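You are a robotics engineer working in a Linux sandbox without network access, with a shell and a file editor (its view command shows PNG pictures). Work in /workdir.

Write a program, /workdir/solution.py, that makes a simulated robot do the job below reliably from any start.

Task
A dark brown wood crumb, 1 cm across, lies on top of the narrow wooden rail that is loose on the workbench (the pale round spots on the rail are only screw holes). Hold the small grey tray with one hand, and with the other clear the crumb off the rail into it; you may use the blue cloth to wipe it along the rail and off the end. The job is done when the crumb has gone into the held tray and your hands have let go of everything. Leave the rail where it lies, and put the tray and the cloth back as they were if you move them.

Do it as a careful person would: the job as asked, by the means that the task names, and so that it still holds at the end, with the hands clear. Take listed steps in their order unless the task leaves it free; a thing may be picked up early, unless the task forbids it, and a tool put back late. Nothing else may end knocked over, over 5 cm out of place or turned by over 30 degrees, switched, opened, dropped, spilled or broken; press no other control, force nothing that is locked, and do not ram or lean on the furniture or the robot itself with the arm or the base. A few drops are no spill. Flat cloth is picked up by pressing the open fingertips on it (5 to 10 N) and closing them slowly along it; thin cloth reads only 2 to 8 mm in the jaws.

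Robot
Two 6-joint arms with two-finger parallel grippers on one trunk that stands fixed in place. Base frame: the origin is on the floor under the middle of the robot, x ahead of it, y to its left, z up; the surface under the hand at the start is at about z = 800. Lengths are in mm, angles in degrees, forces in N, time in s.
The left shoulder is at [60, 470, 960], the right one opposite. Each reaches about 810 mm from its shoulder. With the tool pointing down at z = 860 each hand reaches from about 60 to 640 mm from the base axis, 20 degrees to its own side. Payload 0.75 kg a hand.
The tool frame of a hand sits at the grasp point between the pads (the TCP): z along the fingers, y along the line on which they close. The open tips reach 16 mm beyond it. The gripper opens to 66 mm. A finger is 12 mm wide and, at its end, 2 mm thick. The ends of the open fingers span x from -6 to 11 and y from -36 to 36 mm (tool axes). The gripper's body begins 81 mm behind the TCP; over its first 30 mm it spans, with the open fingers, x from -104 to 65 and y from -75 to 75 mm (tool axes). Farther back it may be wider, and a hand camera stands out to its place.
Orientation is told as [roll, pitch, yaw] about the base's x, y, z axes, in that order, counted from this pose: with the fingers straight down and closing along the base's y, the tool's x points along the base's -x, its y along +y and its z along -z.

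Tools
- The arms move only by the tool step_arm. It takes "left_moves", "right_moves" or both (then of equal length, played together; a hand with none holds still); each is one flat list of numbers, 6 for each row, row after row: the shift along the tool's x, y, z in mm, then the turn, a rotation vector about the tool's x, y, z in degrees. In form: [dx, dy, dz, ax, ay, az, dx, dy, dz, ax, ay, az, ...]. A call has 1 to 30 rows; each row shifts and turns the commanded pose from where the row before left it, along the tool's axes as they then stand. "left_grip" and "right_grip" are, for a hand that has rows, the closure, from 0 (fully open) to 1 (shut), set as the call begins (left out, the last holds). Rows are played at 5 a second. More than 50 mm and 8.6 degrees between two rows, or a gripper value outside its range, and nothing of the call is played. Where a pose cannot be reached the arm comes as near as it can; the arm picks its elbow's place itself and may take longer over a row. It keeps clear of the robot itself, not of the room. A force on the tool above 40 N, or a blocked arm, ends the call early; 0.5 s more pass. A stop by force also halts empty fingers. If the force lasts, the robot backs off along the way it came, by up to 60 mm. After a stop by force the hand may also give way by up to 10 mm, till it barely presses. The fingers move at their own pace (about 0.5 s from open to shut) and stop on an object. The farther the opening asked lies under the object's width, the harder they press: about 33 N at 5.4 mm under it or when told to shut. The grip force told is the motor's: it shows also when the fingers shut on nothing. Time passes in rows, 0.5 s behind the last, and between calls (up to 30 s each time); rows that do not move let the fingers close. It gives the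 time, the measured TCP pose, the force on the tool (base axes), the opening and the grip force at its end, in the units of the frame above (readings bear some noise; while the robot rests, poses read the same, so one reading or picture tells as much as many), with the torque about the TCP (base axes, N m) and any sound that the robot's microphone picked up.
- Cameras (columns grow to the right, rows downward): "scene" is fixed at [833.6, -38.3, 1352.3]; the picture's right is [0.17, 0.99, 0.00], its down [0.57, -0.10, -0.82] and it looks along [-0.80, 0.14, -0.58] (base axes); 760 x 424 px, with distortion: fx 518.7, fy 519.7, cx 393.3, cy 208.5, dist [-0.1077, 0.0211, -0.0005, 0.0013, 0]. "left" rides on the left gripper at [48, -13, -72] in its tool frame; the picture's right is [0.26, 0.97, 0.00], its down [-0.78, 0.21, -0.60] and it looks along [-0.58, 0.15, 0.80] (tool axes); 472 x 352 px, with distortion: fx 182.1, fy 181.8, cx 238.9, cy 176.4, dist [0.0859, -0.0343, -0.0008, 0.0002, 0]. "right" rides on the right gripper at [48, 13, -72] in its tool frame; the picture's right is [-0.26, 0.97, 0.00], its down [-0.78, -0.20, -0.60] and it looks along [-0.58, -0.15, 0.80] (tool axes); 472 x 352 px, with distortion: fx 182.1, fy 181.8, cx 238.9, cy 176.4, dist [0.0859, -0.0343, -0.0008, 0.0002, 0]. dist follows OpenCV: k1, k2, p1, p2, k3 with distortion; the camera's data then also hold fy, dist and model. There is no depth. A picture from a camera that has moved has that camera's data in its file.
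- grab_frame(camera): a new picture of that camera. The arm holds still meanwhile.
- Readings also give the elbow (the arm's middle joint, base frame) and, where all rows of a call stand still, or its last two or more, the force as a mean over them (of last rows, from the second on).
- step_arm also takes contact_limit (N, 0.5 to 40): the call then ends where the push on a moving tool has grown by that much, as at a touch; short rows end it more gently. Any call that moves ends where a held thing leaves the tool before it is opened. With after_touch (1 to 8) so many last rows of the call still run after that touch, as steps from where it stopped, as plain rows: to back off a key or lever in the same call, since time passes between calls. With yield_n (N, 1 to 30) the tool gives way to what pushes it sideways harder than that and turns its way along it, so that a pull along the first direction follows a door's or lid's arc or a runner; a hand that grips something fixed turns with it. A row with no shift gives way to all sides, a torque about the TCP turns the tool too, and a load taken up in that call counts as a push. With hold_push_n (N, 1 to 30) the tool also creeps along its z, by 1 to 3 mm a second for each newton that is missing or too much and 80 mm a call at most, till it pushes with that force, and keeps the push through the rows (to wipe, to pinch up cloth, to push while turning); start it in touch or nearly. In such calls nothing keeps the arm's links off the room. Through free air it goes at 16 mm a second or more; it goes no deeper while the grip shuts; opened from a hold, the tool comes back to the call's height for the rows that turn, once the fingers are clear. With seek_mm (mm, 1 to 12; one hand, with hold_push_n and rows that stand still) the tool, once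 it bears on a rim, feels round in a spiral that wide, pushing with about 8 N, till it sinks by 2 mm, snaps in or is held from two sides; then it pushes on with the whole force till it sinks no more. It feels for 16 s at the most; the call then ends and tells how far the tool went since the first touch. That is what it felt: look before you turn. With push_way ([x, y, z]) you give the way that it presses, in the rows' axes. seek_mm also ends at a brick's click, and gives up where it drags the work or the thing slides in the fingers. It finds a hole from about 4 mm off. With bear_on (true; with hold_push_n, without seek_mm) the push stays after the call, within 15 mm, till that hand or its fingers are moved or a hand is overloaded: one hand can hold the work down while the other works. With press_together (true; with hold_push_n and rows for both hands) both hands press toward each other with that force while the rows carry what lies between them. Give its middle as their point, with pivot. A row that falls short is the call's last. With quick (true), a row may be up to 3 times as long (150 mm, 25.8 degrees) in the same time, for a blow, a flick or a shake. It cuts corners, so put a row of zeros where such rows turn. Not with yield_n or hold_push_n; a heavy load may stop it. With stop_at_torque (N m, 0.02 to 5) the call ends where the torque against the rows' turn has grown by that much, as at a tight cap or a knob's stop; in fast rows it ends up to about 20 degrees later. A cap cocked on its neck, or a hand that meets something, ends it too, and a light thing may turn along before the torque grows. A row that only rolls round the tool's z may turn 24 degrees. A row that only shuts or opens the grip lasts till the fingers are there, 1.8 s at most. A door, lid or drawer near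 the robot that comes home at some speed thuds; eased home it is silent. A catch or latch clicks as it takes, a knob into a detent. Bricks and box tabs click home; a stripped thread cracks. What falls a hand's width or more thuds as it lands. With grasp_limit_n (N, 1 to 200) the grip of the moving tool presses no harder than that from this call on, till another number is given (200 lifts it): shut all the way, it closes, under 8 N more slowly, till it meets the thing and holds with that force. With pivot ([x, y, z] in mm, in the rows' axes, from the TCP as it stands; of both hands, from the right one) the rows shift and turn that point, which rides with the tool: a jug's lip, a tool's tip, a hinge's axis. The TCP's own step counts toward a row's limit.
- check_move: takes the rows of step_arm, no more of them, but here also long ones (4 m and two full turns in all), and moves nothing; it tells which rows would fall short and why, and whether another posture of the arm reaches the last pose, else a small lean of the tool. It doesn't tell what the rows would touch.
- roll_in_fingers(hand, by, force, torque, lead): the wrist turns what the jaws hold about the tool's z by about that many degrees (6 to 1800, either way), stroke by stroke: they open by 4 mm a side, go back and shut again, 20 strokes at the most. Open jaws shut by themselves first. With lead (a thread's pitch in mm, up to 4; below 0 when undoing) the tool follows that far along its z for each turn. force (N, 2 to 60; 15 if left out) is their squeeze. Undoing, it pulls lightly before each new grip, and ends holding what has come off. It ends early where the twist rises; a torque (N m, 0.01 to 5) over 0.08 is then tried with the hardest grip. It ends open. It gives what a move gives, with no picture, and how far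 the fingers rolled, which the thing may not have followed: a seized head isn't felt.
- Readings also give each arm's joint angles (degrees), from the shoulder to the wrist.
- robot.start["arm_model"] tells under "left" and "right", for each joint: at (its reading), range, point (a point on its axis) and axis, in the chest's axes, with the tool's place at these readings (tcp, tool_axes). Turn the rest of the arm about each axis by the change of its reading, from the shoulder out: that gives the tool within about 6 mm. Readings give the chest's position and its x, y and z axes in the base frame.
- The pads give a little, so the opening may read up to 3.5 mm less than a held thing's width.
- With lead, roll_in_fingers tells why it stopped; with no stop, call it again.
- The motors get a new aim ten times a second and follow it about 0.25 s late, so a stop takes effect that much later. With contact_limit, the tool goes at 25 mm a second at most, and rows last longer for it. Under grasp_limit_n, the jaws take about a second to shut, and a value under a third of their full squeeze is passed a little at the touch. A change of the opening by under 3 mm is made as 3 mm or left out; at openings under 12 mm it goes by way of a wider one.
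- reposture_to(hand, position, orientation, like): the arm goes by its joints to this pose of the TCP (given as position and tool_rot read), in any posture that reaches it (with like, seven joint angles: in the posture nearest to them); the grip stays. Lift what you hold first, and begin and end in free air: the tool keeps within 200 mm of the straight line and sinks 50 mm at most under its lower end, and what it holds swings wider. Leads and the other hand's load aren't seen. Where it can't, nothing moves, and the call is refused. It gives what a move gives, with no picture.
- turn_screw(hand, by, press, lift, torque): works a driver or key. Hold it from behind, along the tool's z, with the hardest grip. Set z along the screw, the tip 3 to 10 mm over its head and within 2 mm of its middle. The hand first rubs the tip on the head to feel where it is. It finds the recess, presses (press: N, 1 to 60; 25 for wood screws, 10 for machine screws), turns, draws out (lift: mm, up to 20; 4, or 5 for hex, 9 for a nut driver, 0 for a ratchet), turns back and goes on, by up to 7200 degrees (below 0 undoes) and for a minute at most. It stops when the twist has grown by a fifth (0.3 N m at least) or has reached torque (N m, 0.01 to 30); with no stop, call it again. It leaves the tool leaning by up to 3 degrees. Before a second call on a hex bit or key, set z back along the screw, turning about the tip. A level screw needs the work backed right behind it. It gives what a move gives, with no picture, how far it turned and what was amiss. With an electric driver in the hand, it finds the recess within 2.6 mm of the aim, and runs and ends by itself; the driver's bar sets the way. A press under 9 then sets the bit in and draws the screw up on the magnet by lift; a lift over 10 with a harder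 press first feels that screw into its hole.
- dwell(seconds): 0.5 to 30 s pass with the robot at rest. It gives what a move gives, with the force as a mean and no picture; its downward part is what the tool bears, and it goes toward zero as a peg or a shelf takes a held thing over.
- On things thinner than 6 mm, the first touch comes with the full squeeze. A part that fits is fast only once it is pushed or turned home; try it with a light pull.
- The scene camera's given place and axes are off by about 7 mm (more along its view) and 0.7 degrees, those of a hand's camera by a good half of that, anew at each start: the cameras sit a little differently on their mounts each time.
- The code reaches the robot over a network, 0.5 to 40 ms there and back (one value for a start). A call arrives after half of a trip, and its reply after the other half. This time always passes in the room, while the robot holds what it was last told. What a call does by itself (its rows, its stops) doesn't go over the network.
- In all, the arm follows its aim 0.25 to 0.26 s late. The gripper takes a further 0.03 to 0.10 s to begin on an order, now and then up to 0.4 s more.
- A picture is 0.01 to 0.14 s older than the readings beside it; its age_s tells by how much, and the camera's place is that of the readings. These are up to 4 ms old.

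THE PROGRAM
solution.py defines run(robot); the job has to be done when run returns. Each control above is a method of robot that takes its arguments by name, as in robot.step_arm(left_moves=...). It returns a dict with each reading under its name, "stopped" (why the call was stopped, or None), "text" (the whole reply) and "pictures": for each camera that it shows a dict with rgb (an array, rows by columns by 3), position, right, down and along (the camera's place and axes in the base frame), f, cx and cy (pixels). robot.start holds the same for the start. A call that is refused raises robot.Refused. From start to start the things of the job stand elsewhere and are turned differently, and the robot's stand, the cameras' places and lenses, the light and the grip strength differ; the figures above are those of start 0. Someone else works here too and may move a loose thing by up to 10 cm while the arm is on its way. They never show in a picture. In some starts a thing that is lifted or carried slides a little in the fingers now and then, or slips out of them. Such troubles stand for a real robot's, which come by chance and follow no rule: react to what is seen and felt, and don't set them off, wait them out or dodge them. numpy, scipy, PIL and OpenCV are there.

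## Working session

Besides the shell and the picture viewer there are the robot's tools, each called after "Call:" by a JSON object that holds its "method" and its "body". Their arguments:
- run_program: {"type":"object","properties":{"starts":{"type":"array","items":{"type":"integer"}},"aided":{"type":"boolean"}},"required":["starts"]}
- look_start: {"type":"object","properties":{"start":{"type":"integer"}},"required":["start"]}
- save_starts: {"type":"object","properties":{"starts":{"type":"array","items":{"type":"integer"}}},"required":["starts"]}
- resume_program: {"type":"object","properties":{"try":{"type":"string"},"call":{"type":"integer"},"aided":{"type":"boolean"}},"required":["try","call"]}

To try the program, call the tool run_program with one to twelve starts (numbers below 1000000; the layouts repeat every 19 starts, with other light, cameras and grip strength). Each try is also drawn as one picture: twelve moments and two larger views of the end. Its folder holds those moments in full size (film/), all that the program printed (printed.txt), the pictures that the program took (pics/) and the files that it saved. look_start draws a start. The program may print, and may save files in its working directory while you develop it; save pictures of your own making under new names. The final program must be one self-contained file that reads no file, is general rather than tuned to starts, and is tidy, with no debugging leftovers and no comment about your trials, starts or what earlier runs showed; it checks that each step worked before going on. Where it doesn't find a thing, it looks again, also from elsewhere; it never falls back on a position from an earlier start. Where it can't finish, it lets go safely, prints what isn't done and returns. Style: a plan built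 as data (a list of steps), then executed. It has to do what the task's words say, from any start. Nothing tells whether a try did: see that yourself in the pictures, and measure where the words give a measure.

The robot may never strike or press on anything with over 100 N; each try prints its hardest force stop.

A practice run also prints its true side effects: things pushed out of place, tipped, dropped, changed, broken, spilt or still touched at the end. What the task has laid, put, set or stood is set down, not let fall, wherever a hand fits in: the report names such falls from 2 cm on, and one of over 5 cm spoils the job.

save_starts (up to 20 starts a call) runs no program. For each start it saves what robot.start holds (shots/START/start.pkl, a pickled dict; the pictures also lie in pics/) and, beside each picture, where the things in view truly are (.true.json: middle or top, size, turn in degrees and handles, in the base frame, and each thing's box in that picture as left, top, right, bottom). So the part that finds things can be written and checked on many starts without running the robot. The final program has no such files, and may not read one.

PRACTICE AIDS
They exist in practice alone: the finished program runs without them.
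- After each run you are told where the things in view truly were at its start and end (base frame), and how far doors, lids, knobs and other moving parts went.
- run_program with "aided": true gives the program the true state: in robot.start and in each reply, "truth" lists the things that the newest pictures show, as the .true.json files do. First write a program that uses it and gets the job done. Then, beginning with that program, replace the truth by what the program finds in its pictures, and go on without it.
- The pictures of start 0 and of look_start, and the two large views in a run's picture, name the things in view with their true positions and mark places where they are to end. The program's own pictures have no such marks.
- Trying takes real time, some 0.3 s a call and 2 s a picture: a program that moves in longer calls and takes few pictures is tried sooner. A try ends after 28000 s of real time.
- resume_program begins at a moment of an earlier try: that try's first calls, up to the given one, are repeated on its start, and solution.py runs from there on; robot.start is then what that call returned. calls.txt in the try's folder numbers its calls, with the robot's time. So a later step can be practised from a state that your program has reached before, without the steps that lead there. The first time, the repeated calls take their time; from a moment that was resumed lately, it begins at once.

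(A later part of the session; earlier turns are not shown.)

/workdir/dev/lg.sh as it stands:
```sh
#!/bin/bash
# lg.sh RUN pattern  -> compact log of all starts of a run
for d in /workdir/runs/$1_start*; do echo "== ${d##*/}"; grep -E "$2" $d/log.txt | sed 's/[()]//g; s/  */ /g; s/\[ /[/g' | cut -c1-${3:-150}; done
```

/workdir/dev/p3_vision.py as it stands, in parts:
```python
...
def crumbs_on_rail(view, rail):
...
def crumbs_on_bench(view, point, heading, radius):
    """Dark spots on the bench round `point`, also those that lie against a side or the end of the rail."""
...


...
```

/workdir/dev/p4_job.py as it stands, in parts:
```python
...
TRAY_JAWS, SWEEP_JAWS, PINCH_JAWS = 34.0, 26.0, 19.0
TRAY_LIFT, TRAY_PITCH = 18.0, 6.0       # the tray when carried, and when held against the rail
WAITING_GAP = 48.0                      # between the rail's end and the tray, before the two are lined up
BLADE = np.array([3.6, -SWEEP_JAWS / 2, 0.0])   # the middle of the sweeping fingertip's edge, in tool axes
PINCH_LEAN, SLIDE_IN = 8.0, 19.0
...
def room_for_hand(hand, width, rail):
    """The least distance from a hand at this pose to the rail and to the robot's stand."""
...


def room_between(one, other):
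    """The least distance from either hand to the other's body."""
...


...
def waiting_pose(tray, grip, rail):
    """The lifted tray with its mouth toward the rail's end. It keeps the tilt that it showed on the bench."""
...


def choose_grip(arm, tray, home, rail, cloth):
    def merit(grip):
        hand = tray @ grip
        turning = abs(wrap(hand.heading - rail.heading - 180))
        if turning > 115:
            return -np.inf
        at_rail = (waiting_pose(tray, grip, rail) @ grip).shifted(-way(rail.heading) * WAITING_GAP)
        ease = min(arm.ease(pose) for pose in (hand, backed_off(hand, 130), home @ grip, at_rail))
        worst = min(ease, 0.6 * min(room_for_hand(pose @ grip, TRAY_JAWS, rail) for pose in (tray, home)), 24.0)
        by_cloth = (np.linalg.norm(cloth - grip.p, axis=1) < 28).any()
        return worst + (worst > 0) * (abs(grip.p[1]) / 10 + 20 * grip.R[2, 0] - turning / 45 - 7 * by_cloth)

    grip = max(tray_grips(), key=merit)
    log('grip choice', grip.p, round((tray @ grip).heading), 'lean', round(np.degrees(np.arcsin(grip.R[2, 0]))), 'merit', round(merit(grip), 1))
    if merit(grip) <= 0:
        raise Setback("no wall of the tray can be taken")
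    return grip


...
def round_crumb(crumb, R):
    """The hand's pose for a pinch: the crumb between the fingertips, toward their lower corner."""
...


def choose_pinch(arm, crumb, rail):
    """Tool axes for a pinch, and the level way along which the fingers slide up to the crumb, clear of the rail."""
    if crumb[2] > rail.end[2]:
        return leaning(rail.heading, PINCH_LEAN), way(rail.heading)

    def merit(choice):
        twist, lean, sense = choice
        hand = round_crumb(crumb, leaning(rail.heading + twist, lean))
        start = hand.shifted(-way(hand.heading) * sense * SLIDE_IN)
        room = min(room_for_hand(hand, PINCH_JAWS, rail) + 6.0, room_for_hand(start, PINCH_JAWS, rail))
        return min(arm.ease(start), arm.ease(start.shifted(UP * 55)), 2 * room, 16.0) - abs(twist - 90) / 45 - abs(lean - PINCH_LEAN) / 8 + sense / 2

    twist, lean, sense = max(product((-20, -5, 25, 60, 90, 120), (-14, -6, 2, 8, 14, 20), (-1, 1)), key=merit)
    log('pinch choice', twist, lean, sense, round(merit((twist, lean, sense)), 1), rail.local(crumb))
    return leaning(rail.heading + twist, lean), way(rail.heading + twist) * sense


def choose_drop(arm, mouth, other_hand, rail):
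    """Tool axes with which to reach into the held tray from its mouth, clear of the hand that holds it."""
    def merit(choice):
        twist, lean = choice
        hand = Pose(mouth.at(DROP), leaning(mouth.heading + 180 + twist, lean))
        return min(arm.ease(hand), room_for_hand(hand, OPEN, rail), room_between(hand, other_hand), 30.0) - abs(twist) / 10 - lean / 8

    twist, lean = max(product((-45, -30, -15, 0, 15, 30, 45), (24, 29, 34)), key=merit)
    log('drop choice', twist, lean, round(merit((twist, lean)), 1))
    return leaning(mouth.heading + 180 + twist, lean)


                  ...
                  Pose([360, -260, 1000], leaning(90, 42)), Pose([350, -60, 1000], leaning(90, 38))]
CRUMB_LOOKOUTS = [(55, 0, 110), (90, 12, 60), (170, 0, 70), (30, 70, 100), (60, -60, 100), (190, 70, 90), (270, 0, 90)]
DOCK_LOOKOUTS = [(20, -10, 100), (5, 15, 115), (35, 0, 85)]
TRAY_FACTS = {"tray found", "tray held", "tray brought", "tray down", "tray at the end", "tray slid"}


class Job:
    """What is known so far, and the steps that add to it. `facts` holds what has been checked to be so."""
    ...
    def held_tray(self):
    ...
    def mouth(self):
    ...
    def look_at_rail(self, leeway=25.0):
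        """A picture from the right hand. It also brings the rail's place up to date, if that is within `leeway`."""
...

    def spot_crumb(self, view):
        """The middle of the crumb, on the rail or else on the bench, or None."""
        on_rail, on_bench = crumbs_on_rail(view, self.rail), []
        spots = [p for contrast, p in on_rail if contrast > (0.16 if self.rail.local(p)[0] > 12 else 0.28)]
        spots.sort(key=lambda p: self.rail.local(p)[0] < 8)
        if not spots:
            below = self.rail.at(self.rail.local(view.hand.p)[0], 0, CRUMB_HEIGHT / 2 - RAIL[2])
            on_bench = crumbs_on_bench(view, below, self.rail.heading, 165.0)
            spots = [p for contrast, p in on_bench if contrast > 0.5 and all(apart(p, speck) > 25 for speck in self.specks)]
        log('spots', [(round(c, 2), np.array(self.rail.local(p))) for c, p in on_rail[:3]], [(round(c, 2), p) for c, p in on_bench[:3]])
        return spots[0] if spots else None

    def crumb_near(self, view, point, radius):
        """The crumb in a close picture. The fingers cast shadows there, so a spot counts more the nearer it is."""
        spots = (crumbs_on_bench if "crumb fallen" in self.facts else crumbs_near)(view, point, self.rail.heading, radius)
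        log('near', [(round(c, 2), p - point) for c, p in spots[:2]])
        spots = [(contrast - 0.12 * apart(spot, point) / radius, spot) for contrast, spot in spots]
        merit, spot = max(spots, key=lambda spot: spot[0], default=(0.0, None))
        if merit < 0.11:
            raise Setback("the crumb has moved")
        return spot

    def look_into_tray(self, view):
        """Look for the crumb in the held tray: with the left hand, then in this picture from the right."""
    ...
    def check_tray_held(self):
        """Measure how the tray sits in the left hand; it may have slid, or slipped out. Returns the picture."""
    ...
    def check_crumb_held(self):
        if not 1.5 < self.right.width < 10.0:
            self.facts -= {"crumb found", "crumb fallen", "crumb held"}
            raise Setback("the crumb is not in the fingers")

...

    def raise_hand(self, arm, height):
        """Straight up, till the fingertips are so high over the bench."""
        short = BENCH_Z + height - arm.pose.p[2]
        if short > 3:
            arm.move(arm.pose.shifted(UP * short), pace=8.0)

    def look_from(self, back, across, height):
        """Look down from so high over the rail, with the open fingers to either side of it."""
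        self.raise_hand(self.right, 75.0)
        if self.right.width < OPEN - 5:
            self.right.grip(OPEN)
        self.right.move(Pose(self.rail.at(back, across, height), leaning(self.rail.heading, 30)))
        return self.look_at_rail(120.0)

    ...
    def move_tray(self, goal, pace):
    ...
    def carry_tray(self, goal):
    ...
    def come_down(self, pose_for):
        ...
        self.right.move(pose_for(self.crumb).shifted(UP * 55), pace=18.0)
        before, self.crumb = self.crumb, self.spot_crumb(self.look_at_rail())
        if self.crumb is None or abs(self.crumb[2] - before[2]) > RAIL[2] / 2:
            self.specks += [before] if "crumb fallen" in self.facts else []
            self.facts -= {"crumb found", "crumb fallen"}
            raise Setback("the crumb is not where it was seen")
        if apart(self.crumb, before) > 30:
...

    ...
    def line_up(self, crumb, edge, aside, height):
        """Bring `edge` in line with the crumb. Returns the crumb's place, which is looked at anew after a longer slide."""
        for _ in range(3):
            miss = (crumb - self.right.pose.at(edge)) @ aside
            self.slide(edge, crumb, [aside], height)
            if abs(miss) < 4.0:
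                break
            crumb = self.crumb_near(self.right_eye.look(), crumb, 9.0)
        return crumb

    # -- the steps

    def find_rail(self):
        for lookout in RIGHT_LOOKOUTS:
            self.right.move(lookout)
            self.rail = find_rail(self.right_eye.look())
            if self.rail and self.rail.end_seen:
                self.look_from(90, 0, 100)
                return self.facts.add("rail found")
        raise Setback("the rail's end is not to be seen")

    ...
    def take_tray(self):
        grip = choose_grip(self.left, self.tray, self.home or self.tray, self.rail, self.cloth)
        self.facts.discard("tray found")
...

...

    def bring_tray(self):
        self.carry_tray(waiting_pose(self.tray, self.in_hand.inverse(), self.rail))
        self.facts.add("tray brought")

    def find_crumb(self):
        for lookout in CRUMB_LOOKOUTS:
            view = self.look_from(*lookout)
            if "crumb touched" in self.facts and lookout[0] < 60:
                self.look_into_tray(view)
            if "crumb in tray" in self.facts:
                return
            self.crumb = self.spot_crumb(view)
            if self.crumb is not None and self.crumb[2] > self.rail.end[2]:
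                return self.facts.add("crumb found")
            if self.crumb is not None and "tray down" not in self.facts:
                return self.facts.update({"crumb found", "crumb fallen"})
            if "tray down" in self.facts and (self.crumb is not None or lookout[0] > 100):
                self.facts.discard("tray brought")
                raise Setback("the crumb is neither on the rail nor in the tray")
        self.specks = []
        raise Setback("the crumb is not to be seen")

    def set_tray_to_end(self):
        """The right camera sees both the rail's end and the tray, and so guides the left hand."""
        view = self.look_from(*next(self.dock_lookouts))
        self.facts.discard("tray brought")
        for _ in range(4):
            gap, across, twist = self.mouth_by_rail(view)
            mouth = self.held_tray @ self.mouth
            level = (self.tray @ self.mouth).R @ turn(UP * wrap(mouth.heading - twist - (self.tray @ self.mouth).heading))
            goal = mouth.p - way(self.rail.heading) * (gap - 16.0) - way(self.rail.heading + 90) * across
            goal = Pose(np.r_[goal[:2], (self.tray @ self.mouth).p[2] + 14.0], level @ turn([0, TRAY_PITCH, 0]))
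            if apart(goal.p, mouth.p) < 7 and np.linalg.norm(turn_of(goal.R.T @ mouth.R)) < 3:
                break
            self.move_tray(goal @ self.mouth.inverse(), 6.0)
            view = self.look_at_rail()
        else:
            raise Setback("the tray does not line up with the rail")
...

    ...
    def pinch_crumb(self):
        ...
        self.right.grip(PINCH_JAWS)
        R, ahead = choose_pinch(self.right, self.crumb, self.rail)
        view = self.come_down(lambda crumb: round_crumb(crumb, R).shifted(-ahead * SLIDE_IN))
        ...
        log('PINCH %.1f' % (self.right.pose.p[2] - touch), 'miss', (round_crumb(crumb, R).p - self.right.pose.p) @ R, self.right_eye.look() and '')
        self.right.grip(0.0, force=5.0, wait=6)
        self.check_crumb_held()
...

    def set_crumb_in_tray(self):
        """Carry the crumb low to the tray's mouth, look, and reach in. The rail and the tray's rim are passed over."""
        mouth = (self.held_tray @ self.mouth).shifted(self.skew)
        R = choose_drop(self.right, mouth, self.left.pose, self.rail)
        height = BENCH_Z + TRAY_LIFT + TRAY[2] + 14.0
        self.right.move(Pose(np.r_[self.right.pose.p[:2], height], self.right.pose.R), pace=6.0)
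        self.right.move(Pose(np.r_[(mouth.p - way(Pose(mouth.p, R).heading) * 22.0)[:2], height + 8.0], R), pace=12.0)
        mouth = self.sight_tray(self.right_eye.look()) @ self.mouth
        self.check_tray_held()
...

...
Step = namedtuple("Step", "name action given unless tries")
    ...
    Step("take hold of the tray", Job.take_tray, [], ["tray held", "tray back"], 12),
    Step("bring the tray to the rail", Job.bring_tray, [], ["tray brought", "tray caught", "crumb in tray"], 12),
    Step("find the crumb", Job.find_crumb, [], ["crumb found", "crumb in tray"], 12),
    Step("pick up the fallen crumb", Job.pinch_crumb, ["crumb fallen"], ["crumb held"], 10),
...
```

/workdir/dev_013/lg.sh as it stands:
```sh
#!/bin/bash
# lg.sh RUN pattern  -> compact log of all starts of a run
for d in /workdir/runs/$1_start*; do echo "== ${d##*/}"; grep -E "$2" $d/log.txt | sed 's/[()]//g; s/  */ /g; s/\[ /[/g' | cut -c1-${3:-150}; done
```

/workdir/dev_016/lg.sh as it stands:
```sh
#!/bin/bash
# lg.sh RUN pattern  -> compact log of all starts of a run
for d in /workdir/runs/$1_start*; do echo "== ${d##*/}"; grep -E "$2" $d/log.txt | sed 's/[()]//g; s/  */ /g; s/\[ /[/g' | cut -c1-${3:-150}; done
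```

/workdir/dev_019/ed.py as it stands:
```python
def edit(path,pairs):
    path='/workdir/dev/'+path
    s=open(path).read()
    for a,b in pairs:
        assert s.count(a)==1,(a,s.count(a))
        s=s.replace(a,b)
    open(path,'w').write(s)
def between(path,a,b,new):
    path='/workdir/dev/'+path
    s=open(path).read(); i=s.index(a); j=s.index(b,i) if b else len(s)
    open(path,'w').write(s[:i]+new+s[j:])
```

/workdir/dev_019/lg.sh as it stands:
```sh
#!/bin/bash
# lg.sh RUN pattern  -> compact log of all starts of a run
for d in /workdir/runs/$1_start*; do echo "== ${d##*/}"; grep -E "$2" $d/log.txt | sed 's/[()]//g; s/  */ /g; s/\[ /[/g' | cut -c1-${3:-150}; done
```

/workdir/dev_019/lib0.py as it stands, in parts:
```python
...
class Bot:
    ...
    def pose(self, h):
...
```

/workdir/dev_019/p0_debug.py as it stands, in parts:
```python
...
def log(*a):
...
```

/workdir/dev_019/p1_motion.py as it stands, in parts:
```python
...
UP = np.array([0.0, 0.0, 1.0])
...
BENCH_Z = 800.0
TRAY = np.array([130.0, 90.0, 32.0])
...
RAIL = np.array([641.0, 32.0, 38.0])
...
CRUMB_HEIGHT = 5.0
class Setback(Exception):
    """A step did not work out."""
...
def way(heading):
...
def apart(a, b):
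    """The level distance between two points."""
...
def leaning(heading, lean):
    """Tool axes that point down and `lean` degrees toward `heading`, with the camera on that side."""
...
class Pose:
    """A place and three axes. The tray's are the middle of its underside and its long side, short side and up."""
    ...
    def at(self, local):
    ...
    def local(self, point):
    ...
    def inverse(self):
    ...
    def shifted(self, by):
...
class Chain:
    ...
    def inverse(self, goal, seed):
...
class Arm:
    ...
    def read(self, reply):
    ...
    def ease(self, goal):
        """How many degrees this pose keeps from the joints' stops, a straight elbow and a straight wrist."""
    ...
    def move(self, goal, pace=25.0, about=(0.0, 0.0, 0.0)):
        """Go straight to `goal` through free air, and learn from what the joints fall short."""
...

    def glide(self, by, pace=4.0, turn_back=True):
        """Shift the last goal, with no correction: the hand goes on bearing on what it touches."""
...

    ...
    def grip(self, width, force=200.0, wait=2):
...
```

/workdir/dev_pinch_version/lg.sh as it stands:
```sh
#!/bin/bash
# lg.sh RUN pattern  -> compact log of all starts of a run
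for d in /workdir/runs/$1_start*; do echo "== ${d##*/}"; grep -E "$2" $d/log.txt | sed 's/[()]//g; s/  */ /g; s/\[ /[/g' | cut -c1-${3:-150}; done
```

Call:
{"method": "run_program", "body": {"starts": [15,17,5,11], "aided": true}}

```text
start 15: the program ran to its end; ended at 317 s after 298 calls; force stops 0; side effects: none; picture: runs/021_start15/film.png
truly, at the start (base frame, mm): screw tray middle [328.0, 136.0, 816.0], turned -102.0 degrees; bung chip middle [420.0, -80.0, 840.0], turned 90.0 degrees; microfibre cloth middle [449.0, 350.0, 803.0], its own corners [[637.0, 206.0, 804.0], [593.0, 527.0, 803.0], [272.0, 488.0, 804.0], [318.0, 170.0, 807.0]], 100% lying open; aft toe rail middle [420.0, -350.0, 819.0], turned 90.0 degrees; flat pry bar middle [625.0, -181.0, 812.0], turned 90.0 degrees; spare pack release button middle [473.0, -440.0, 825.0], slid to -0.0 (shut 0.0, open 4.0); toe rail screw middle [688.0, 12.0, 807.0], turned 90.0 degrees; toe rail screw middle [688.0, 243.0, 807.0], turned 90.0 degrees; battery pack middle [530.0, -440.0, 822.0], turned 180.0 degrees
truly, at the end (base frame, mm): screw tray middle [328.0, 136.0, 816.0], turned -102.0 degrees; bung chip middle [421.0, -118.0, 841.0], turned 89.0 degrees; flat pry bar middle [625.0, -181.0, 812.0], turned 90.0 degrees; aft toe rail middle [419.0, -344.0, 819.0], turned 90.0 degrees; microfibre cloth middle [449.0, 350.0, 803.0], its own corners [[637.0, 206.0, 804.0], [593.0, 527.0, 803.0], [272.0, 488.0, 804.0], [318.0, 170.0, 807.0]], 100% lying open; toe rail screw middle [688.0, 12.0, 807.0], turned 90.0 degrees; spare pack release button middle [473.0, -440.0, 825.0], slid to -0.0 (shut 0.0, open 4.0); battery pack middle [530.0, -440.0, 822.0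], turned 180.0 degrees; long screwdriver middle [745.0, -31.0, 813.0], turned -92.0 degrees; forward toe rail middle [688.0, -402.0, 819.0], turned 90.0 degrees
truly, parts that move: spare pack release button slides from 0 (shut) to 4 (open) mm: -0 at the start, -0 to -0 on the way, -0 at the end

start 17: the program ran to its end; ended at 228 s after 215 calls; force stops 0; side effects: none; picture: runs/021_start17/film.png
truly, at the start (base frame, mm): screw tray middle [323.0, 132.0, 816.0], turned 24.0 degrees; bung chip middle [420.0, -80.0, 840.0], turned 90.0 degrees; aft toe rail middle [420.0, -350.0, 819.0], turned 90.0 degrees; flat pry bar middle [625.0, -181.0, 812.0], turned 90.0 degrees; microfibre cloth middle [449.0, 350.0, 803.0], its own corners [[636.0, 206.0, 804.0], [593.0, 527.0, 803.0], [272.0, 489.0, 804.0], [316.0, 172.0, 807.0]], 100% lying open; toe rail screw middle [688.0, 12.0, 807.0], turned 90.0 degrees; battery pack middle [530.0, -440.0, 822.0], turned 180.0 degrees
truly, at the end (base frame, mm): screw tray middle [323.0, 132.0, 816.0], turned 24.0 degrees; bung chip middle [425.0, -122.0, 841.0], turned 90.0 degrees; flat pry bar middle [625.0, -181.0, 812.0], turned 90.0 degrees; aft toe rail middle [421.0, -346.0, 819.0], turned 90.0 degrees; microfibre cloth middle [449.0, 350.0, 803.0], its own corners [[636.0, 206.0, 804.0], [593.0, 527.0, 803.0], [272.0, 489.0, 804.0], [316.0, 172.0, 807.0]], 100% lying open; long screwdriver middle [745.0, -31.0, 813.0], turned -92.0 degrees; forward toe rail middle [688.0, -402.0, 819.0], turned 90.0 degrees
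truly, parts that move: spare pack release button slides from 0 (shut) to 4 (open) mm: -0 at the start, -0 to -0 on the way, -0 at the end
Setback: the crumb is not in the fingers

start 5: the program ran to its end; ended at 268 s after 261 calls; force stops 0; side effects: none; picture: runs/021_start5/film.png
truly, at the start (base frame, mm): screw tray middle [312.0, 17.0, 816.0], turned 24.0 degrees; bung chip middle [420.0, -30.0, 840.0], turned 90.0 degrees; aft toe rail middle [420.0, -300.0, 819.0], turned 90.0 degrees; microfibre cloth middle [449.0, 401.0, 803.0], its own corners [[636.0, 256.0, 804.0], [593.0, 577.0, 803.0], [273.0, 540.0, 804.0], [315.0, 220.0, 803.0]], 100% lying open; flat pry bar middle [625.0, -131.0, 812.0], turned 90.0 degrees; battery pack middle [530.0, -390.0, 822.0], turned 180.0 degrees; toe rail screw middle [688.0, 293.0, 807.0], turned 90.0 degrees; long screwdriver middle [745.0, 19.0, 813.0], turned -92.0 degrees
truly, at the end (base frame, mm): screw tray middle [312.0, 17.0, 816.0], turned 24.0 degrees; bung chip middle [420.0, -73.0, 841.0], turned 91.0 degrees; flat pry bar middle [625.0, -131.0, 812.0], turned 90.0 degrees; aft toe rail middle [420.0, -296.0, 819.0], turned 90.0 degrees; microfibre cloth middle [449.0, 401.0, 803.0], its own corners [[636.0, 256.0, 804.0], [593.0, 577.0, 803.0], [273.0, 540.0, 804.0], [315.0, 220.0, 803.0]], 100% lying open; toe rail screw middle [688.0, 62.0, 807.0], turned 90.0 degrees; spare pack release button middle [473.0, -390.0, 825.0], slid to -0.0 (shut 0.0, open 4.0); battery pack middle [530.0, -390.0, 822.0], turned 180.0 degrees; long screwdriver middle [745.0, 19.0, 813.0], turned -92.0 degrees; forward toe rail middle [688.0, -352.0, 819.0], turned 90.0 degrees
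truly, parts that move: spare pack release button slides from 0 (shut) to 4 (open) mm: -0 at the start, -0 to -0 on the way, -0 at the end

start 11: the program crashed; ended at 180 s after 180 calls; force stops 0; side effects: none; picture: runs/021_start11/film.png
truly, at the start (base frame, mm): screw tray middle [309.0, 93.0, 816.0], turned -43.0 degrees; bung chip middle [420.0, -30.0, 840.0], turned 90.0 degrees; aft toe rail middle [420.0, -300.0, 819.0], turned 90.0 degrees; flat pry bar middle [625.0, -131.0, 812.0], turned 90.0 degrees; microfibre cloth middle [449.0, 401.0, 803.0], its own corners [[636.0, 256.0, 804.0], [593.0, 577.0, 803.0], [273.0, 540.0, 804.0], [315.0, 220.0, 803.0]], 100% lying open; spare pack release button middle [473.0, -390.0, 825.0], slid to -0.0 (shut 0.0, open 4.0); battery pack middle [530.0, -390.0, 822.0], turned 180.0 degrees; toe rail screw middle [688.0, 62.0, 807.0], turned 90.0 degrees
truly, at the end (base frame, mm): screw tray middle [309.0, 93.0, 816.0], turned -43.0 degrees; bung chip middle [443.0, 98.0, 802.0], turned -3.0 degrees; microfibre cloth middle [449.0, 401.0, 803.0], its own corners [[636.0, 256.0, 804.0], [593.0, 577.0, 803.0], [273.0, 540.0, 804.0], [315.0, 220.0, 803.0]], 100% lying open; long screwdriver middle [745.0, 19.0, 813.0], turned -92.0 degrees; aft toe rail middle [419.0, -298.0, 819.0], turned 90.0 degrees; sanding block middle [755.0, 310.0, 815.0], turned 92.0 degrees
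truly, parts that move: spare pack release button slides from 0 (shut) to 4 (open) mm: -0 at the start, -0 to -0 on the way, -0 at the end
Setback: the crumb is not in the fingers
Traceback (most recent call last):
  File "solution.py", line 1343, in run
    job.raise_hand(A, 150)
    ~~~~~~~~~~~~~~^^^^^^^^
  File "solution.py", line 952, in raise_hand
    arm.move(arm.pose.shifted(UP * short), pace=8.0)
    ~~~~~~~~^^^^^^^^^^^^^^^^^^^^^^^^^^^^^^^^^^^^^^^^
  File "solution.py", line 215, in move
    path, self.before = self.line(self.pose, goal, pace, about), self.q
                        ~~~~~~~~~^^^^^^^^^^^^^^^^^^^^^^^^^^^^^^
  File "solution.py", line 208, in line
    raise Setback("the %s hand does not reach %s" % (self.side, goal.p.round()))
<run_path>.Setback: the right hand does not reach [432.  83. 950.]
```

```bash
cd /workdir; dev/lg.sh 021 'RES|STOP|PINCH|choice' 220 | sed 's/\.0,/,/g; s/\.0\]/]/g'
```

```text
== 021_start11
PINCH 1.5 miss [-2.7 2.1 2.2] 
RES ok lean 16.0 rail [420, -30, 840], 90, 0 [423, -29, 855], 86, 1 4.3 98, 12 87, 1 4.3
PINCH 0.5 miss [-0.2 0.2 1.8] 
RES ok lean 0.0 rail [427, -26, 840], 88, 0 [430, -25, 857], 89, 1 4.6 97, 27 88, 2 4.6
PINCH 0.2 miss [-0.2 0.2 1.5] 
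STOP right stopped in row 7 right hand: the held thing left the tool; the commanded pose is now the measured one
RES FAIL lean 8.0 back the right hand was stopped on its way [443, 98, 802], -3, 0
pinch choice -20 20 1 -0.4 -73.47584942252271, -23.982878375322873
RES FAIL lean 16.0 pinch the right hand does not reach [439. 99. 807.] [443, 98, 802], -3, 0
RES FAIL lean 0.0 find the right hand does not reach [432. 83. 875.] [443, 98, 802], -3, 0
RES FAIL lean 8.0 find the right hand does not reach [432. 83. 875.] [443, 98, 802], -3, 0
== 021_start15
PINCH 0.3 miss [0.5 0.9 1.7] 
RES ok lean 8.0 rail [420, -80, 840], 90, 0 [418, -78, 854], 87, 1 4.6 100, 20 88, 1 4.6
PINCH -0.2 miss [0.7 0.2 1.4] 
RES ok lean 16.0 rail [422, -73, 840], 87, 0 [423, -71, 853], 88, 3 4.6 101, 13 88, 3 4.6
PINCH -0.3 miss [0.7 0.4 1. ] 
RES ok lean 0.0 rail [423, -100, 840], 87, 0 [423, -98, 852], 88, 8 4.6 100, 23 88, 7 4.6
PINCH -0.0 miss [0.2 -0.3 1.3] 
RES ok lean 8.0 rail [420, -122, 841], 88, 0 [421, -120, 851], 87, 3 4.6 99, 23 87, 3 4.6
PINCH 0.1 miss [-1. -0.5 1.1] 
RES ok lean 16.0 rail [421, -71, 840], 85, 0 [421, -70, 852], 87, 2 4.6 100, 12 88, 2 4.6
PINCH 0.0 miss [-0.3 -1. 1.3] 
RES ok lean 0.0 rail [423, -98, 840], 87, 0 [424, -97, 853], 89, 2 4.8 101, 28 89, 2 4.6
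== 021_start17
PINCH 0.4 miss [0.4 -0.1 1.7] 
STOP right stopped in row 10 right hand: the held thing left the tool; the commanded pose is now the measured one
RES FAIL lean 0.0 carry the right hand was stopped on its way [535, -31, 803], 79, 92
pinch choice -20 20 1 12.6 -1.280446148135909, -111.73833057737723
PINCH 0.6 miss [-2. 2.1 1.3] 
RES ok lean 8.0 bench [535, -31, 803], 79, 92 [535, -32, 817], 68, 89 4.6 105, 90 89, 90 4.6
PINCH 0.1 miss [0.2 -0.4 1.5] 
RES ok lean 16.0 rail [423, -105, 841], 92, 91 [422, -103, 852], 90, 91 4.5 106, 90 91, 91 4.5
PINCH 0.3 miss [0.7 -0.8 1.6] 
RES FAIL lean 0.0 pinch the crumb is not in the fingers [424, -123, 841], 90, 92
STOP right stopped in row 4 right hand: the held thing left the tool; the commanded pose is now the measured one
RES FAIL lean 8.0 find the right hand was stopped on its way [424, -123, 841], 90, 92
PINCH 0.4 miss [0.1 0. 1.8] 
RES ok lean 16.0 rail [424, -123, 841], 90, 92 [423, -123, 852], 90, 90 4.5 105, 90 90, 90 4.6
== 021_start5
PINCH 0.2 miss [0.7 -0.3 1.6] 
RES ok lean 8.0 rail [420, -30, 840], 90, 0 [421, -29, 854], 89, 7 4.6 103, 21 90, 6 4.6
RES FAIL lean 16.0 pinch the crumb has moved [424, -23, 840], 89, 0
PINCH 0.3 miss [0.4 -0.6 1.6] 
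RES ok lean 0.0 rail [424, -23, 840], 89, 0 [424, -21, 858], 87, 9 5.0 102, 27 88, 8 5.0
PINCH 0.2 miss [0.6 -0.6 1.6] 
RES ok lean 8.0 rail [422, -74, 841], 88, 2 [423, -72, 857], 90, 7 4.6 104, 20 90, 6 4.6
PINCH 0.3 miss [-0.1 0. 1.6] 
RES ok lean 16.0 rail [421, -23, 840], 88, 0 [419, -21, 856], 87, 7 5.0 101, 14 89, 6 5.0
PINCH 0.3 miss [0.6 -0.2 1.6] 
RES ok lean 0.0 rail [419, -50, 840], 88, 0 [420, -50, 854], 88, 6 4.6 102, 27 90, 6 4.6
```

```bash
cd /workdir; grep -H SETBACK runs/01[3-9]_start*/log.txt | grep -iE "slid|stopped|not in the hand" | cut -c6-110; grep -n -B3 -A3 "not in the fingers" runs/021_start17/log.txt | cut -c1-140 | head -12;  grep -n -B6 "STOP" runs/021_start17/log.txt | cut -c1-140 | head -8;  grep -n -B8 "STOP" runs/021_start11/log.txt | cut -c1-140 | head -10; grep -B3 "crumb has moved" runs/021_start5/log.txt | cut -c1-150
```

```text
014_start10/log.txt:SETBACK the left hand was stopped on its way
014_start10/log.txt:SETBACK the left hand was stopped on its way
014_start10/log.txt:SETBACK the left hand was stopped on its way
014_start10/log.txt:SETBACK the left hand was stopped on its way
015_start0/log.txt:SETBACK the tray has slid in the fingers
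015_start3/log.txt:SETBACK the tray has slid in the fingers
015_start3/log.txt:SETBACK the tray has slid in the fingers
018_start15/log.txt:SETBACK the left hand was stopped on its way
018_start15/log.txt:SETBACK the left hand was stopped on its way
018_start17/log.txt:SETBACK the left hand was stopped on its way
018_start17/log.txt:SETBACK the left hand was stopped on its way
019_start17/log.txt:SETBACK the tray has slid in the fingers
217-PINCH 0.3 miss [ 0.7 -0.8  1.6] 
218-grip right 0.0 -> 12.2
219-LOOK 37 right fail tray [323, 132, 816] 24 0 chip [424, -123, 841] 90 92
220:RES FAIL lean 0.0 pinch the crumb is not in the fingers ([424.0, -123.0, 841.0], 90.0, 92)
221-STOP right stopped in row 4 (right hand): the held thing left the tool; the commanded pose is now the measured one
222-LOOK 38 right fail tray [323, 132, 816] 24 0 chip [424, -123, 841] 90 92
223-RES FAIL lean 8.0 find the right hand was stopped on its way ([424.0, -123.0, 841.0], 90.0, 92)
45-LOOK 8 right  tray [323, 132, 816] 24 0 chip [421, -79, 840] 90 0
46-PINCH 0.4 miss [ 0.4 -0.1  1.7] 
47-grip right 0.0 -> 4.6
48-move right [418.6 -81.  850.8] err [-0.9  0.3 -0.1] q [ 48.  41.  65.  -0.  74. 139.] off [-0.1  0.2 -0.1 -0.1 -0.  -0.1]
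49-LOOK 9 right lifted tray [323, 132, 816] 24 0 chip [419, -78, 853] 85 4
50-move right [417.6 -80.7 864. ] err [-0.2 -0.1 -0.9] q [ 48.  40.  64.  -0.  76. 139.] off [-0.1  0.2 -0.2 -0.1  0.1 -0.1]
51:STOP right stopped in row 10 (right hand): the held thing left the tool; the commanded pose is now the measured one
--
192-LOOK 28 right  tray [309, 93, 816] -43 0 chip [426, -53, 840] 87 0
193-PINCH 0.2 miss [-0.2  0.2  1.5] 
194-grip right 0.0 -> 4.6
195-move right [426.6 -49.5 848.8] err [-1.  -0.4  1.2] q [ 47.  42.  63.   6.  69. 133.] off [-0.1 -0.2  0.9 -0.1 -0.5 -0.1]
196-LOOK 29 right lifted tray [309, 93, 816] -43 0 chip [428, -51, 854] 87 1
197-move right [425.6 -50.  864. ] err [-0.5 -0.  -0.9] q [ 47.  41.  62.   6.  71. 133.] off [-0.1 -0.2  0.8 -0.1 -0.4 -0.1]
198-move right [360.  60. 875.] err [ 1.9 -0.1 -3.2] q [ 53.  44.  61.  26.  60. 118.] off [-0.1 -0.5  1.   0.2 -0.4 -0.3]
199-LOOK 30 right far tray [309, 93, 816] -43 0 chip [367, 58, 879] 98 21
200:STOP right stopped in row 7 (right hand): the held thing left the tool; the commanded pose is now the measured one
rail (([418.8,  12.5, 838. ]), (92.4), True)
spots [(0.21, ([96.8,  1.2])), (0.19, ([44.7, -4.8])), (0.09, ([121.5,   9. ]))] []
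LOOK 16 right fail tray [312, 17, 816] 24 0 chip [424, -23, 840] 89 0
RES FAIL lean 16.0 pinch the crumb has moved ([424.0, -23.0, 840.0], 89.0, 0)
```

```bash
cd /workdir
python3 - <<'E'
exec(open('dev/ed.py').read())
edit('p1_motion.py',[
('''    def glide(self, by''','''    def rise(self, height):
        """Go up till the fingertips are so high over the bench; at full stretch also toward the shoulder."""
        short = BENCH_Z + height - self.pose.p[2]
        if short > 3:
            inward = (self.chain.points[0] - self.pose.p) * [1, 1, 0] / apart(self.chain.points[0], self.pose.p)
            goals = [self.pose.shifted((UP + inward * share) * short) for share in (0.0, 0.3, 0.8)]
            self.move(max(goals, key=lambda goal: min(self.ease(goal), 0.0)), pace=8.0)

    def glide(self, by'''),
])
between('p4_job.py','    def raise_hand','    def look_from','')
import re
s=open('dev/p4_job.py').read()
s=re.sub(r'self\.raise_hand\(([\w.]+), ',r'\1.rise(',s)
open('dev/p4_job.py','w').write(s)
edit('t_pinch3.py',[("job.raise_hand(A, 150)","A.rise(150)")])
between('p4_job.py','def choose_pinch','def choose_drop','''def choose_pinch(arm, crumb, rail, other_hand):
    """Tool axes for a pinch, and the level way along which the fingers slide up to the crumb."""
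    if crumb[2] > rail.end[2]:
        return leaning(rail.heading, PINCH_LEAN), way(rail.heading)

    def merit(choice):
        twist, lean, sense = choice
        hand = round_crumb(crumb, leaning(rail.heading + twist, lean))
        start = hand.shifted(-way(hand.heading) * sense * SLIDE_IN)
        room = min(room_for_hand(hand, PINCH_JAWS, rail) + 6.0, room_for_hand(start, PINCH_JAWS, rail), room_between(hand, other_hand) / 3)
        worst = min(arm.ease(hand), arm.ease(start), arm.ease(start.shifted(UP * 55)), 2 * room, 16.0)
        return worst + (worst > 0) * (8.0 - abs(twist - 90) / 45 - abs(lean - PINCH_LEAN) / 8 + sense / 2)

    twist, lean, sense = max(product((-20, -5, 10, 25, 60, 90, 120), (-14, -6, 2, 10, 18, 26, 34), (-1, 1)), key=merit)
    log('pinch choice', twist, lean, sense, round(merit((twist, lean, sense)), 1), rail.local(crumb))
    if merit((twist, lean, sense)) < -8.0:
        raise Setback("the fingers do not get to the crumb")
    return leaning(rail.heading + twist, lean), way(rail.heading + twist) * sense


''')
between('p4_job.py','    def spot_crumb','    def crumb_near','''    def spot_crumb(self, view, last=None):
        """The middle of the crumb, on the rail or else on the bench, or None. A spot where it was `last` comes first."""
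        on_rail, on_bench = crumbs_on_rail(view, self.rail), []
        spots = [p for contrast, p in on_rail if contrast > (0.16 if self.rail.local(p)[0] > 12 else 0.28)]
        spots.sort(key=lambda p: self.rail.local(p)[0] < 8)
        if not spots or "crumb fallen" in self.facts:
            on_bench = crumbs_on_bench(view, np.r_[view.hand.p[:2], BENCH_Z + CRUMB_HEIGHT / 2], self.rail.heading, 165.0)
            spots = [p for contrast, p in on_bench if contrast > 0.5 and all(apart(p, speck) > 25 for speck in self.specks)]
        log('spots', [(round(c, 2), np.array(self.rail.local(p))) for c, p in on_rail[:3]], [(round(c, 2), p) for c, p in on_bench[:3]])
        return min(spots, key=lambda p: last is not None and apart(p, last) > 15, default=None)

''')
between('p4_job.py','    def bring_tray','    def set_tray_to_end','''    def bring_tray(self):
        """A tray that is caught on the cloth is only lifted, since it would drag the cloth along."""
        caught = "tray caught" in self.facts
        self.carry_tray(self.home.shifted(UP * TRAY_LIFT) if caught else waiting_pose(self.tray, self.in_hand.inverse(), self.rail))
        self.facts.add("tray brought")

    def move_tray_aside(self):
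        self.right.rise(110.0)
        self.move_tray(self.held_tray.shifted(way(self.rail.heading) * 85.0), 8.0)
        self.facts -= {"tray brought", "tray in the way"}
        self.facts.add("tray aside")
        self.check_tray_held()

    def find_crumb(self):
        for lookout in CRUMB_LOOKOUTS:
            view = self.look_from(*lookout)
            if "crumb touched" in self.facts and lookout[0] < 60 and "tray aside" not in self.facts:
                self.look_into_tray(view)
            if "crumb in tray" in self.facts:
                return
            self.crumb = self.spot_crumb(view)
            if self.crumb is not None and self.crumb[2] > self.rail.end[2]:
                self.facts.discard("tray aside")
                return self.facts.add("crumb found")
            if self.crumb is not None and "tray down" not in self.facts:
                if (np.abs(self.held_tray.local(self.crumb - self.skew)[:2]) < TRAY[:2] / 2 + 38.0).all():
                    self.facts.add("tray in the way")
                return self.facts.update({"crumb found", "crumb fallen"})
            if "tray down" in self.facts and (self.crumb is not None or lookout[0] > 100):
                self.facts.discard("tray brought")
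                raise Setback("the crumb is neither on the rail nor in the tray")
        self.specks = []
        self.facts -= {"tray aside", "rail found"} if "tray aside" in self.facts else set()
        self.facts |= {"tray in the way"} if "tray brought" in self.facts else set()
        raise Setback("the crumb is not to be seen")

''')
between('p4_job.py','''        self.right.grip(0.0, force=5.0''','''    def set_crumb_in_tray''','''        for _ in range(3):
            self.right.grip(0.0, force=5.0, wait=6)
            if self.right.width < 10.0:
                break
            self.right.glide(UP * 1.0, turn_back=False)
        if not 1.5 < self.right.width < 10.0:
            self.specks += [self.crumb] if "crumb fallen" in self.facts else []
            self.right.grip(PINCH_JAWS)
            self.facts -= CRUMB_FACTS
            raise Setback("the fingers have missed the crumb")
        self.facts.add("crumb held")
        self.right.move(self.right.pose.shifted(UP * 12), pace=3.0)
        self.right.rise(CARRY_HEIGHT)
        if "tray aside" in self.facts:
            self.right.move(Pose(self.rail.at(20, 0, CARRY_HEIGHT - RAIL[2]), leaning(self.rail.heading, 26)), pace=10.0)
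            self.facts.discard("tray aside")

''')
edit('p4_job.py',[
("choose_pinch(self.right, self.crumb, self.rail)","choose_pinch(self.right, self.crumb, self.rail, self.left.pose)"),
("before, self.crumb = self.crumb, self.spot_crumb(self.look_at_rail())","before, self.crumb = self.crumb, self.spot_crumb(self.look_at_rail(), self.crumb)"),
('''            self.facts -= {"crumb found", "crumb fallen"}
''','''            self.facts -= CRUMB_FACTS
'''),
('''        if not 1.5 < self.right.width < 10.0:
            self.facts -= {"crumb found", "crumb fallen", "crumb held"}
            raise Setback("the crumb is not in the fingers")''','''        if self.right.width < 1.5:
            self.facts -= CRUMB_FACTS
            raise Setback("the crumb has slipped out of the fingers")'''),
('''        self.facts -= {"crumb found", "crumb fallen", "crumb held"}
        self.right.move(backed''','''        self.facts -= CRUMB_FACTS
        self.right.move(backed'''),
('''"tray at the end", "tray slid"}
''','''"tray at the end", "tray slid", "tray in the way", "tray aside"}
CRUMB_FACTS = {"crumb found", "crumb fallen", "crumb held"}
'''),
("WAITING_GAP = 48.0 ","CARRY_HEIGHT = 64.0                     # of a pinched crumb over the bench\nWAITING_GAP = 48.0 "),
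('''        height = BENCH_Z + TRAY_LIFT + TRAY[2] + 14.0
        self.right.move(Pose(np.r_[self.right.pose.p[:2], height], self.right.pose.R), pace=6.0)
        self.right.move(Pose(np.r_[(mouth.p - way(Pose(mouth.p, R).heading) * 22.0)[:2], height + 8.0], R), pace=12.0)
''','''        self.right.rise(CARRY_HEIGHT)
        self.right.move(Pose(np.r_[mouth.at([20.0, 0.0, 0.0])[:2], BENCH_Z + CARRY_HEIGHT + 8.0], R), pace=12.0)
'''),
("Carry the crumb low to the tray's mouth, look, and reach in. The rail and the tray's rim are passed over.","Carry the crumb low to the tray's mouth, look, and reach in."),
("(60, -60, 100), (190, 70, 90), (270, 0, 90)]","(60, -60, 100), (-30, 20, 100), (190, 70, 90), (270, 0, 90)]"),
('''[], ["tray brought", "tray caught", "crumb in tray"], 12),
''','''[], ["tray brought", "tray aside", "crumb in tray"], 14),
    Step("move the tray out of the way", Job.move_tray_aside, ["tray in the way"], ["tray aside"], 4),
'''),
("        worst = min(ease, 0.6 *","        worst = min(ease, 0.6 *"),
("def choose_grip(arm, tray, home, rail, cloth):\n","def choose_grip(arm, tray, home, rail, cloth, caught):\n    \"\"\"The grip that is easy on the arm and turns the mouth least. A `caught` tray is not to be turned at all.\"\"\"\n"),
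("- turning / 45 -","- turning / (4 if caught else 45) -"),
("worst + (worst > 0) * (abs(grip.p[1]) / 10","worst + (worst > 0) * (30 + abs(grip.p[1]) / 10"),
("self.rail, self.cloth)","self.rail, self.cloth, \"tray caught\" in self.facts)"),
])
edit('p4_job.py',[
('''        self.facts -= {"tray aside", "rail found"} if "tray aside" in self.facts else set()
        self.facts |= {"tray in the way"} if "tray brought" in self.facts else set()
''','''        if "tray aside" in self.facts:
            self.facts -= {"tray aside", "tray in the way", "rail found"}
        else:
            self.facts.add("tray in the way")
'''),
('''            self.facts.discard("tray aside")

''','''            self.facts -= {"tray aside", "tray in the way"}

'''),
])
E
./build.sh
```

```text
1337 solution.py
```

Call:
{"method": "run_program", "body": {"starts": [15,17,34,36], "aided": true}}

```text
start 15: the program ran to its end; ended at 92 s after 81 calls; force stops 0; side effects: none; picture: runs/022_start15/film.png
truly, at the start (base frame, mm): screw tray middle [328.0, 136.0, 816.0], turned -102.0 degrees; bung chip middle [420.0, -80.0, 840.0], turned 90.0 degrees; microfibre cloth middle [449.0, 350.0, 803.0], its own corners [[637.0, 206.0, 804.0], [593.0, 527.0, 803.0], [272.0, 488.0, 804.0], [318.0, 170.0, 807.0]], 100% lying open; aft toe rail middle [420.0, -350.0, 819.0], turned 90.0 degrees; flat pry bar middle [625.0, -181.0, 812.0], turned 90.0 degrees; spare pack release button middle [473.0, -440.0, 825.0], slid to -0.0 (shut 0.0, open 4.0); toe rail screw middle [688.0, 12.0, 807.0], turned 90.0 degrees; toe rail screw middle [688.0, 243.0, 807.0], turned 90.0 degrees; battery pack middle [530.0, -440.0, 822.0], turned 180.0 degrees
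truly, at the end (base frame, mm): screw tray middle [329.0, 138.0, 816.0], turned -101.0 degrees; bung chip middle [322.0, 113.0, 806.0], turned 77.0 degrees; aft toe rail middle [420.0, -350.0, 819.0], turned 90.0 degrees; microfibre cloth middle [449.0, 349.0, 803.0], its own corners [[636.0, 206.0, 805.0], [592.0, 526.0, 803.0], [271.0, 485.0, 804.0], [319.0, 171.0, 807.0]], 100% lying open; flat pry bar middle [625.0, -181.0, 812.0], turned 90.0 degrees; spare pack release button middle [473.0, -440.0, 825.0], slid to -0.0 (shut 0.0, open 4.0); battery pack middle [530.0, -440.0, 822.0], turned 180.0 degrees; forward toe rail middle [688.0, -402.0, 819.0], turned 90.0 degrees; toe rail screw middle [688.0, 12.0, 807.0], turned 90.0 degrees; toe rail screw middle [688.0, 243.0, 807.0], turned 90.0 degrees; rubber mallet middle [795.0, -440.0, 825.0], turned 93.0 degrees; battery charger middle [560.0, -585.0, 824.0], turned 90.0 degrees; long screwdriver middle [745.0, -31.0, 813.0], turned -92.0 degrees
truly, parts that move: spare pack release button slides from 0 (shut) to 4 (open) mm: -0 at the start, -0 to -0 on the way, -0 at the end
Done: the crumb is in the tray, and the tray is back in its place.

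start 17: the program ran to its end; ended at 95 s after 93 calls; force stops 0; side effects: none; picture: runs/022_start17/film.png
truly, at the start (base frame, mm): screw tray middle [323.0, 132.0, 816.0], turned 24.0 degrees; bung chip middle [420.0, -80.0, 840.0], turned 90.0 degrees; aft toe rail middle [420.0, -350.0, 819.0], turned 90.0 degrees; flat pry bar middle [625.0, -181.0, 812.0], turned 90.0 degrees; microfibre cloth middle [449.0, 350.0, 803.0], its own corners [[636.0, 206.0, 804.0], [593.0, 527.0, 803.0], [272.0, 489.0, 804.0], [316.0, 172.0, 807.0]], 100% lying open; toe rail screw middle [688.0, 12.0, 807.0], turned 90.0 degrees; battery pack middle [530.0, -440.0, 822.0], turned 180.0 degrees
truly, at the end (base frame, mm): screw tray middle [323.0, 133.0, 818.0], turned 26.0 degrees; bung chip middle [424.0, -81.0, 840.0], turned 85.0 degrees; aft toe rail middle [420.0, -349.0, 819.0], turned 90.0 degrees; flat pry bar middle [625.0, -181.0, 812.0], turned 90.0 degrees; microfibre cloth middle [448.0, 350.0, 803.0], its own corners [[631.0, 204.0, 805.0], [593.0, 525.0, 803.0], [272.0, 487.0, 804.0], [319.0, 176.0, 812.0]], 100% lying open; toe rail screw middle [688.0, 12.0, 807.0], turned 90.0 degrees; toe rail screw middle [688.0, 243.0, 807.0], turned 90.0 degrees; forward toe rail middle [688.0, -402.0, 819.0], turned 90.0 degrees; long screwdriver middle [745.0, -31.0, 813.0], turned -92.0 degrees; sanding block middle [755.0, 260.0, 815.0], turned 92.0 degrees
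truly, parts that move: spare pack release button slides from 0 (shut) to 4 (open) mm: -0 at the start, -0 to -0 on the way, -0 at the end
Setback (set the crumb in the tray): the right hand does not reach [247. 114. 872.]
Setback (set the crumb in the tray): the right hand does not reach [249. 113. 872.]
Setback (set the crumb in the tray): the right hand does not reach [249. 114. 872.]
Setback (set the crumb in the tray): the right hand does not reach [249. 114. 872.]
Setback (set the crumb in the tray): the right hand does not reach [249. 115. 872.]
Setback (set the crumb in the tray): the right hand does not reach [249. 114. 872.]
Setback (set the crumb in the tray): the right hand does not reach [249. 114. 872.]
Setback (set the crumb in the tray): the right hand does not reach [249. 115. 872.]
Not done: set the crumb in the tray; hold the tray against the rail's end; sweep the crumb into the tray; put the tray back; see that the crumb is still in the tray; clear the hands

start 34: the program ran to its end; ended at 157 s after 137 calls; force stops 0; side effects: none; picture: runs/022_start34/film.png
truly, at the start (base frame, mm): screw tray middle [328.0, 136.0, 816.0], turned -102.0 degrees; bung chip middle [420.0, -80.0, 840.0], turned 90.0 degrees; aft toe rail middle [420.0, -350.0, 819.0], turned 90.0 degrees; flat pry bar middle [625.0, -181.0, 812.0], turned 90.0 degrees; microfibre cloth middle [449.0, 350.0, 803.0], its own corners [[637.0, 206.0, 804.0], [593.0, 527.0, 803.0], [272.0, 488.0, 804.0], [318.0, 170.0, 807.0]], 100% lying open; toe rail screw middle [688.0, 12.0, 807.0], turned 90.0 degrees
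truly, at the end (base frame, mm): screw tray middle [328.0, 134.0, 816.0], turned -101.0 degrees; bung chip middle [321.0, 106.0, 806.0], turned 83.0 degrees; aft toe rail middle [420.0, -349.0, 819.0], turned 90.0 degrees; microfibre cloth middle [449.0, 348.0, 803.0], its own corners [[633.0, 205.0, 805.0], [591.0, 526.0, 803.0], [271.0, 484.0, 804.0], [320.0, 167.0, 807.0]], 100% lying open; flat pry bar middle [625.0, -181.0, 812.0], turned 90.0 degrees; spare pack release button middle [473.0, -440.0, 825.0], slid to -0.0 (shut 0.0, open 4.0); battery pack middle [530.0, -440.0, 822.0], turned 180.0 degrees; forward toe rail middle [688.0, -402.0, 819.0], turned 90.0 degrees; battery charger middle [560.0, -585.0, 824.0], turned 90.0 degrees
truly, parts that move: spare pack release button slides from 0 (shut) to 4 (open) mm: -0 at the start, -0 to -0 on the way, -0 at the end
Setback (set the crumb in the tray): the right hand was stopped on its way
Setback: the crumb has slipped out of the fingers
Setback (pick up the fallen crumb): the crumb has moved
Setback (pick up the fallen crumb): the crumb has moved
Done: the crumb is in the tray, and the tray is back in its place.

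start 36: the program ran to its end; ended at 99 s after 96 calls; force stops 0; side effects: none; picture: runs/022_start36/film.png
truly, at the start (base frame, mm): screw tray middle [323.0, 132.0, 816.0], turned 24.0 degrees; microfibre cloth middle [449.0, 350.0, 803.0], its own corners [[636.0, 206.0, 804.0], [593.0, 527.0, 803.0], [272.0, 489.0, 804.0], [316.0, 172.0, 807.0]], 100% lying open; aft toe rail middle [420.0, -350.0, 819.0], turned 90.0 degrees; toe rail screw middle [688.0, 243.0, 807.0], turned 90.0 degrees; flat pry bar middle [625.0, -181.0, 812.0], turned 90.0 degrees; sanding block middle [755.0, 260.0, 815.0], turned 92.0 degrees; toe rail screw middle [688.0, 473.0, 807.0], turned 90.0 degrees
truly, at the end (base frame, mm): screw tray middle [324.0, 132.0, 816.0], turned 25.0 degrees; bung chip middle [423.0, -84.0, 840.0], turned 85.0 degrees; aft toe rail middle [420.0, -350.0, 819.0], turned 90.0 degrees; flat pry bar middle [625.0, -181.0, 812.0], turned 90.0 degrees; battery pack middle [530.0, -440.0, 822.0], turned 180.0 degrees; microfibre cloth middle [449.0, 349.0, 803.0], its own corners [[634.0, 205.0, 805.0], [592.0, 526.0, 803.0], [272.0, 485.0, 804.0], [316.0, 172.0, 808.0]], 100% lying open; toe rail screw middle [688.0, 12.0, 807.0], turned 90.0 degrees; forward toe rail middle [688.0, -402.0, 819.0], turned 90.0 degrees; long screwdriver middle [745.0, -31.0, 813.0], turned -92.0 degrees; sanding block middle [755.0, 260.0, 815.0], turned 92.0 degrees
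truly, parts that move: spare pack release button slides from 0 (shut) to 4 (open) mm: -0 at the start, -0 to -0 on the way, -0 at the end
Setback (set the crumb in the tray): the right hand does not reach [246. 114. 872.]
Setback (set the crumb in the tray): the right hand does not reach [248. 113. 872.]
Setback (set the crumb in the tray): the right hand does not reach [248. 113. 872.]
Setback (set the crumb in the tray): the right hand does not reach [248. 113. 872.]
Setback (set the crumb in the tray): the right hand does not reach [248. 113. 872.]
Setback (set the crumb in the tray): the right hand does not reach [248. 113. 872.]
Setback (set the crumb in the tray): the right hand does not reach [248. 113. 872.]
Setback (set the crumb in the tray): the right hand does not reach [248. 113. 872.]
Not done: set the crumb in the tray; hold the tray against the rail's end; sweep the crumb into the tray; put the tray back; see that the crumb is still in the tray; clear the hands
```

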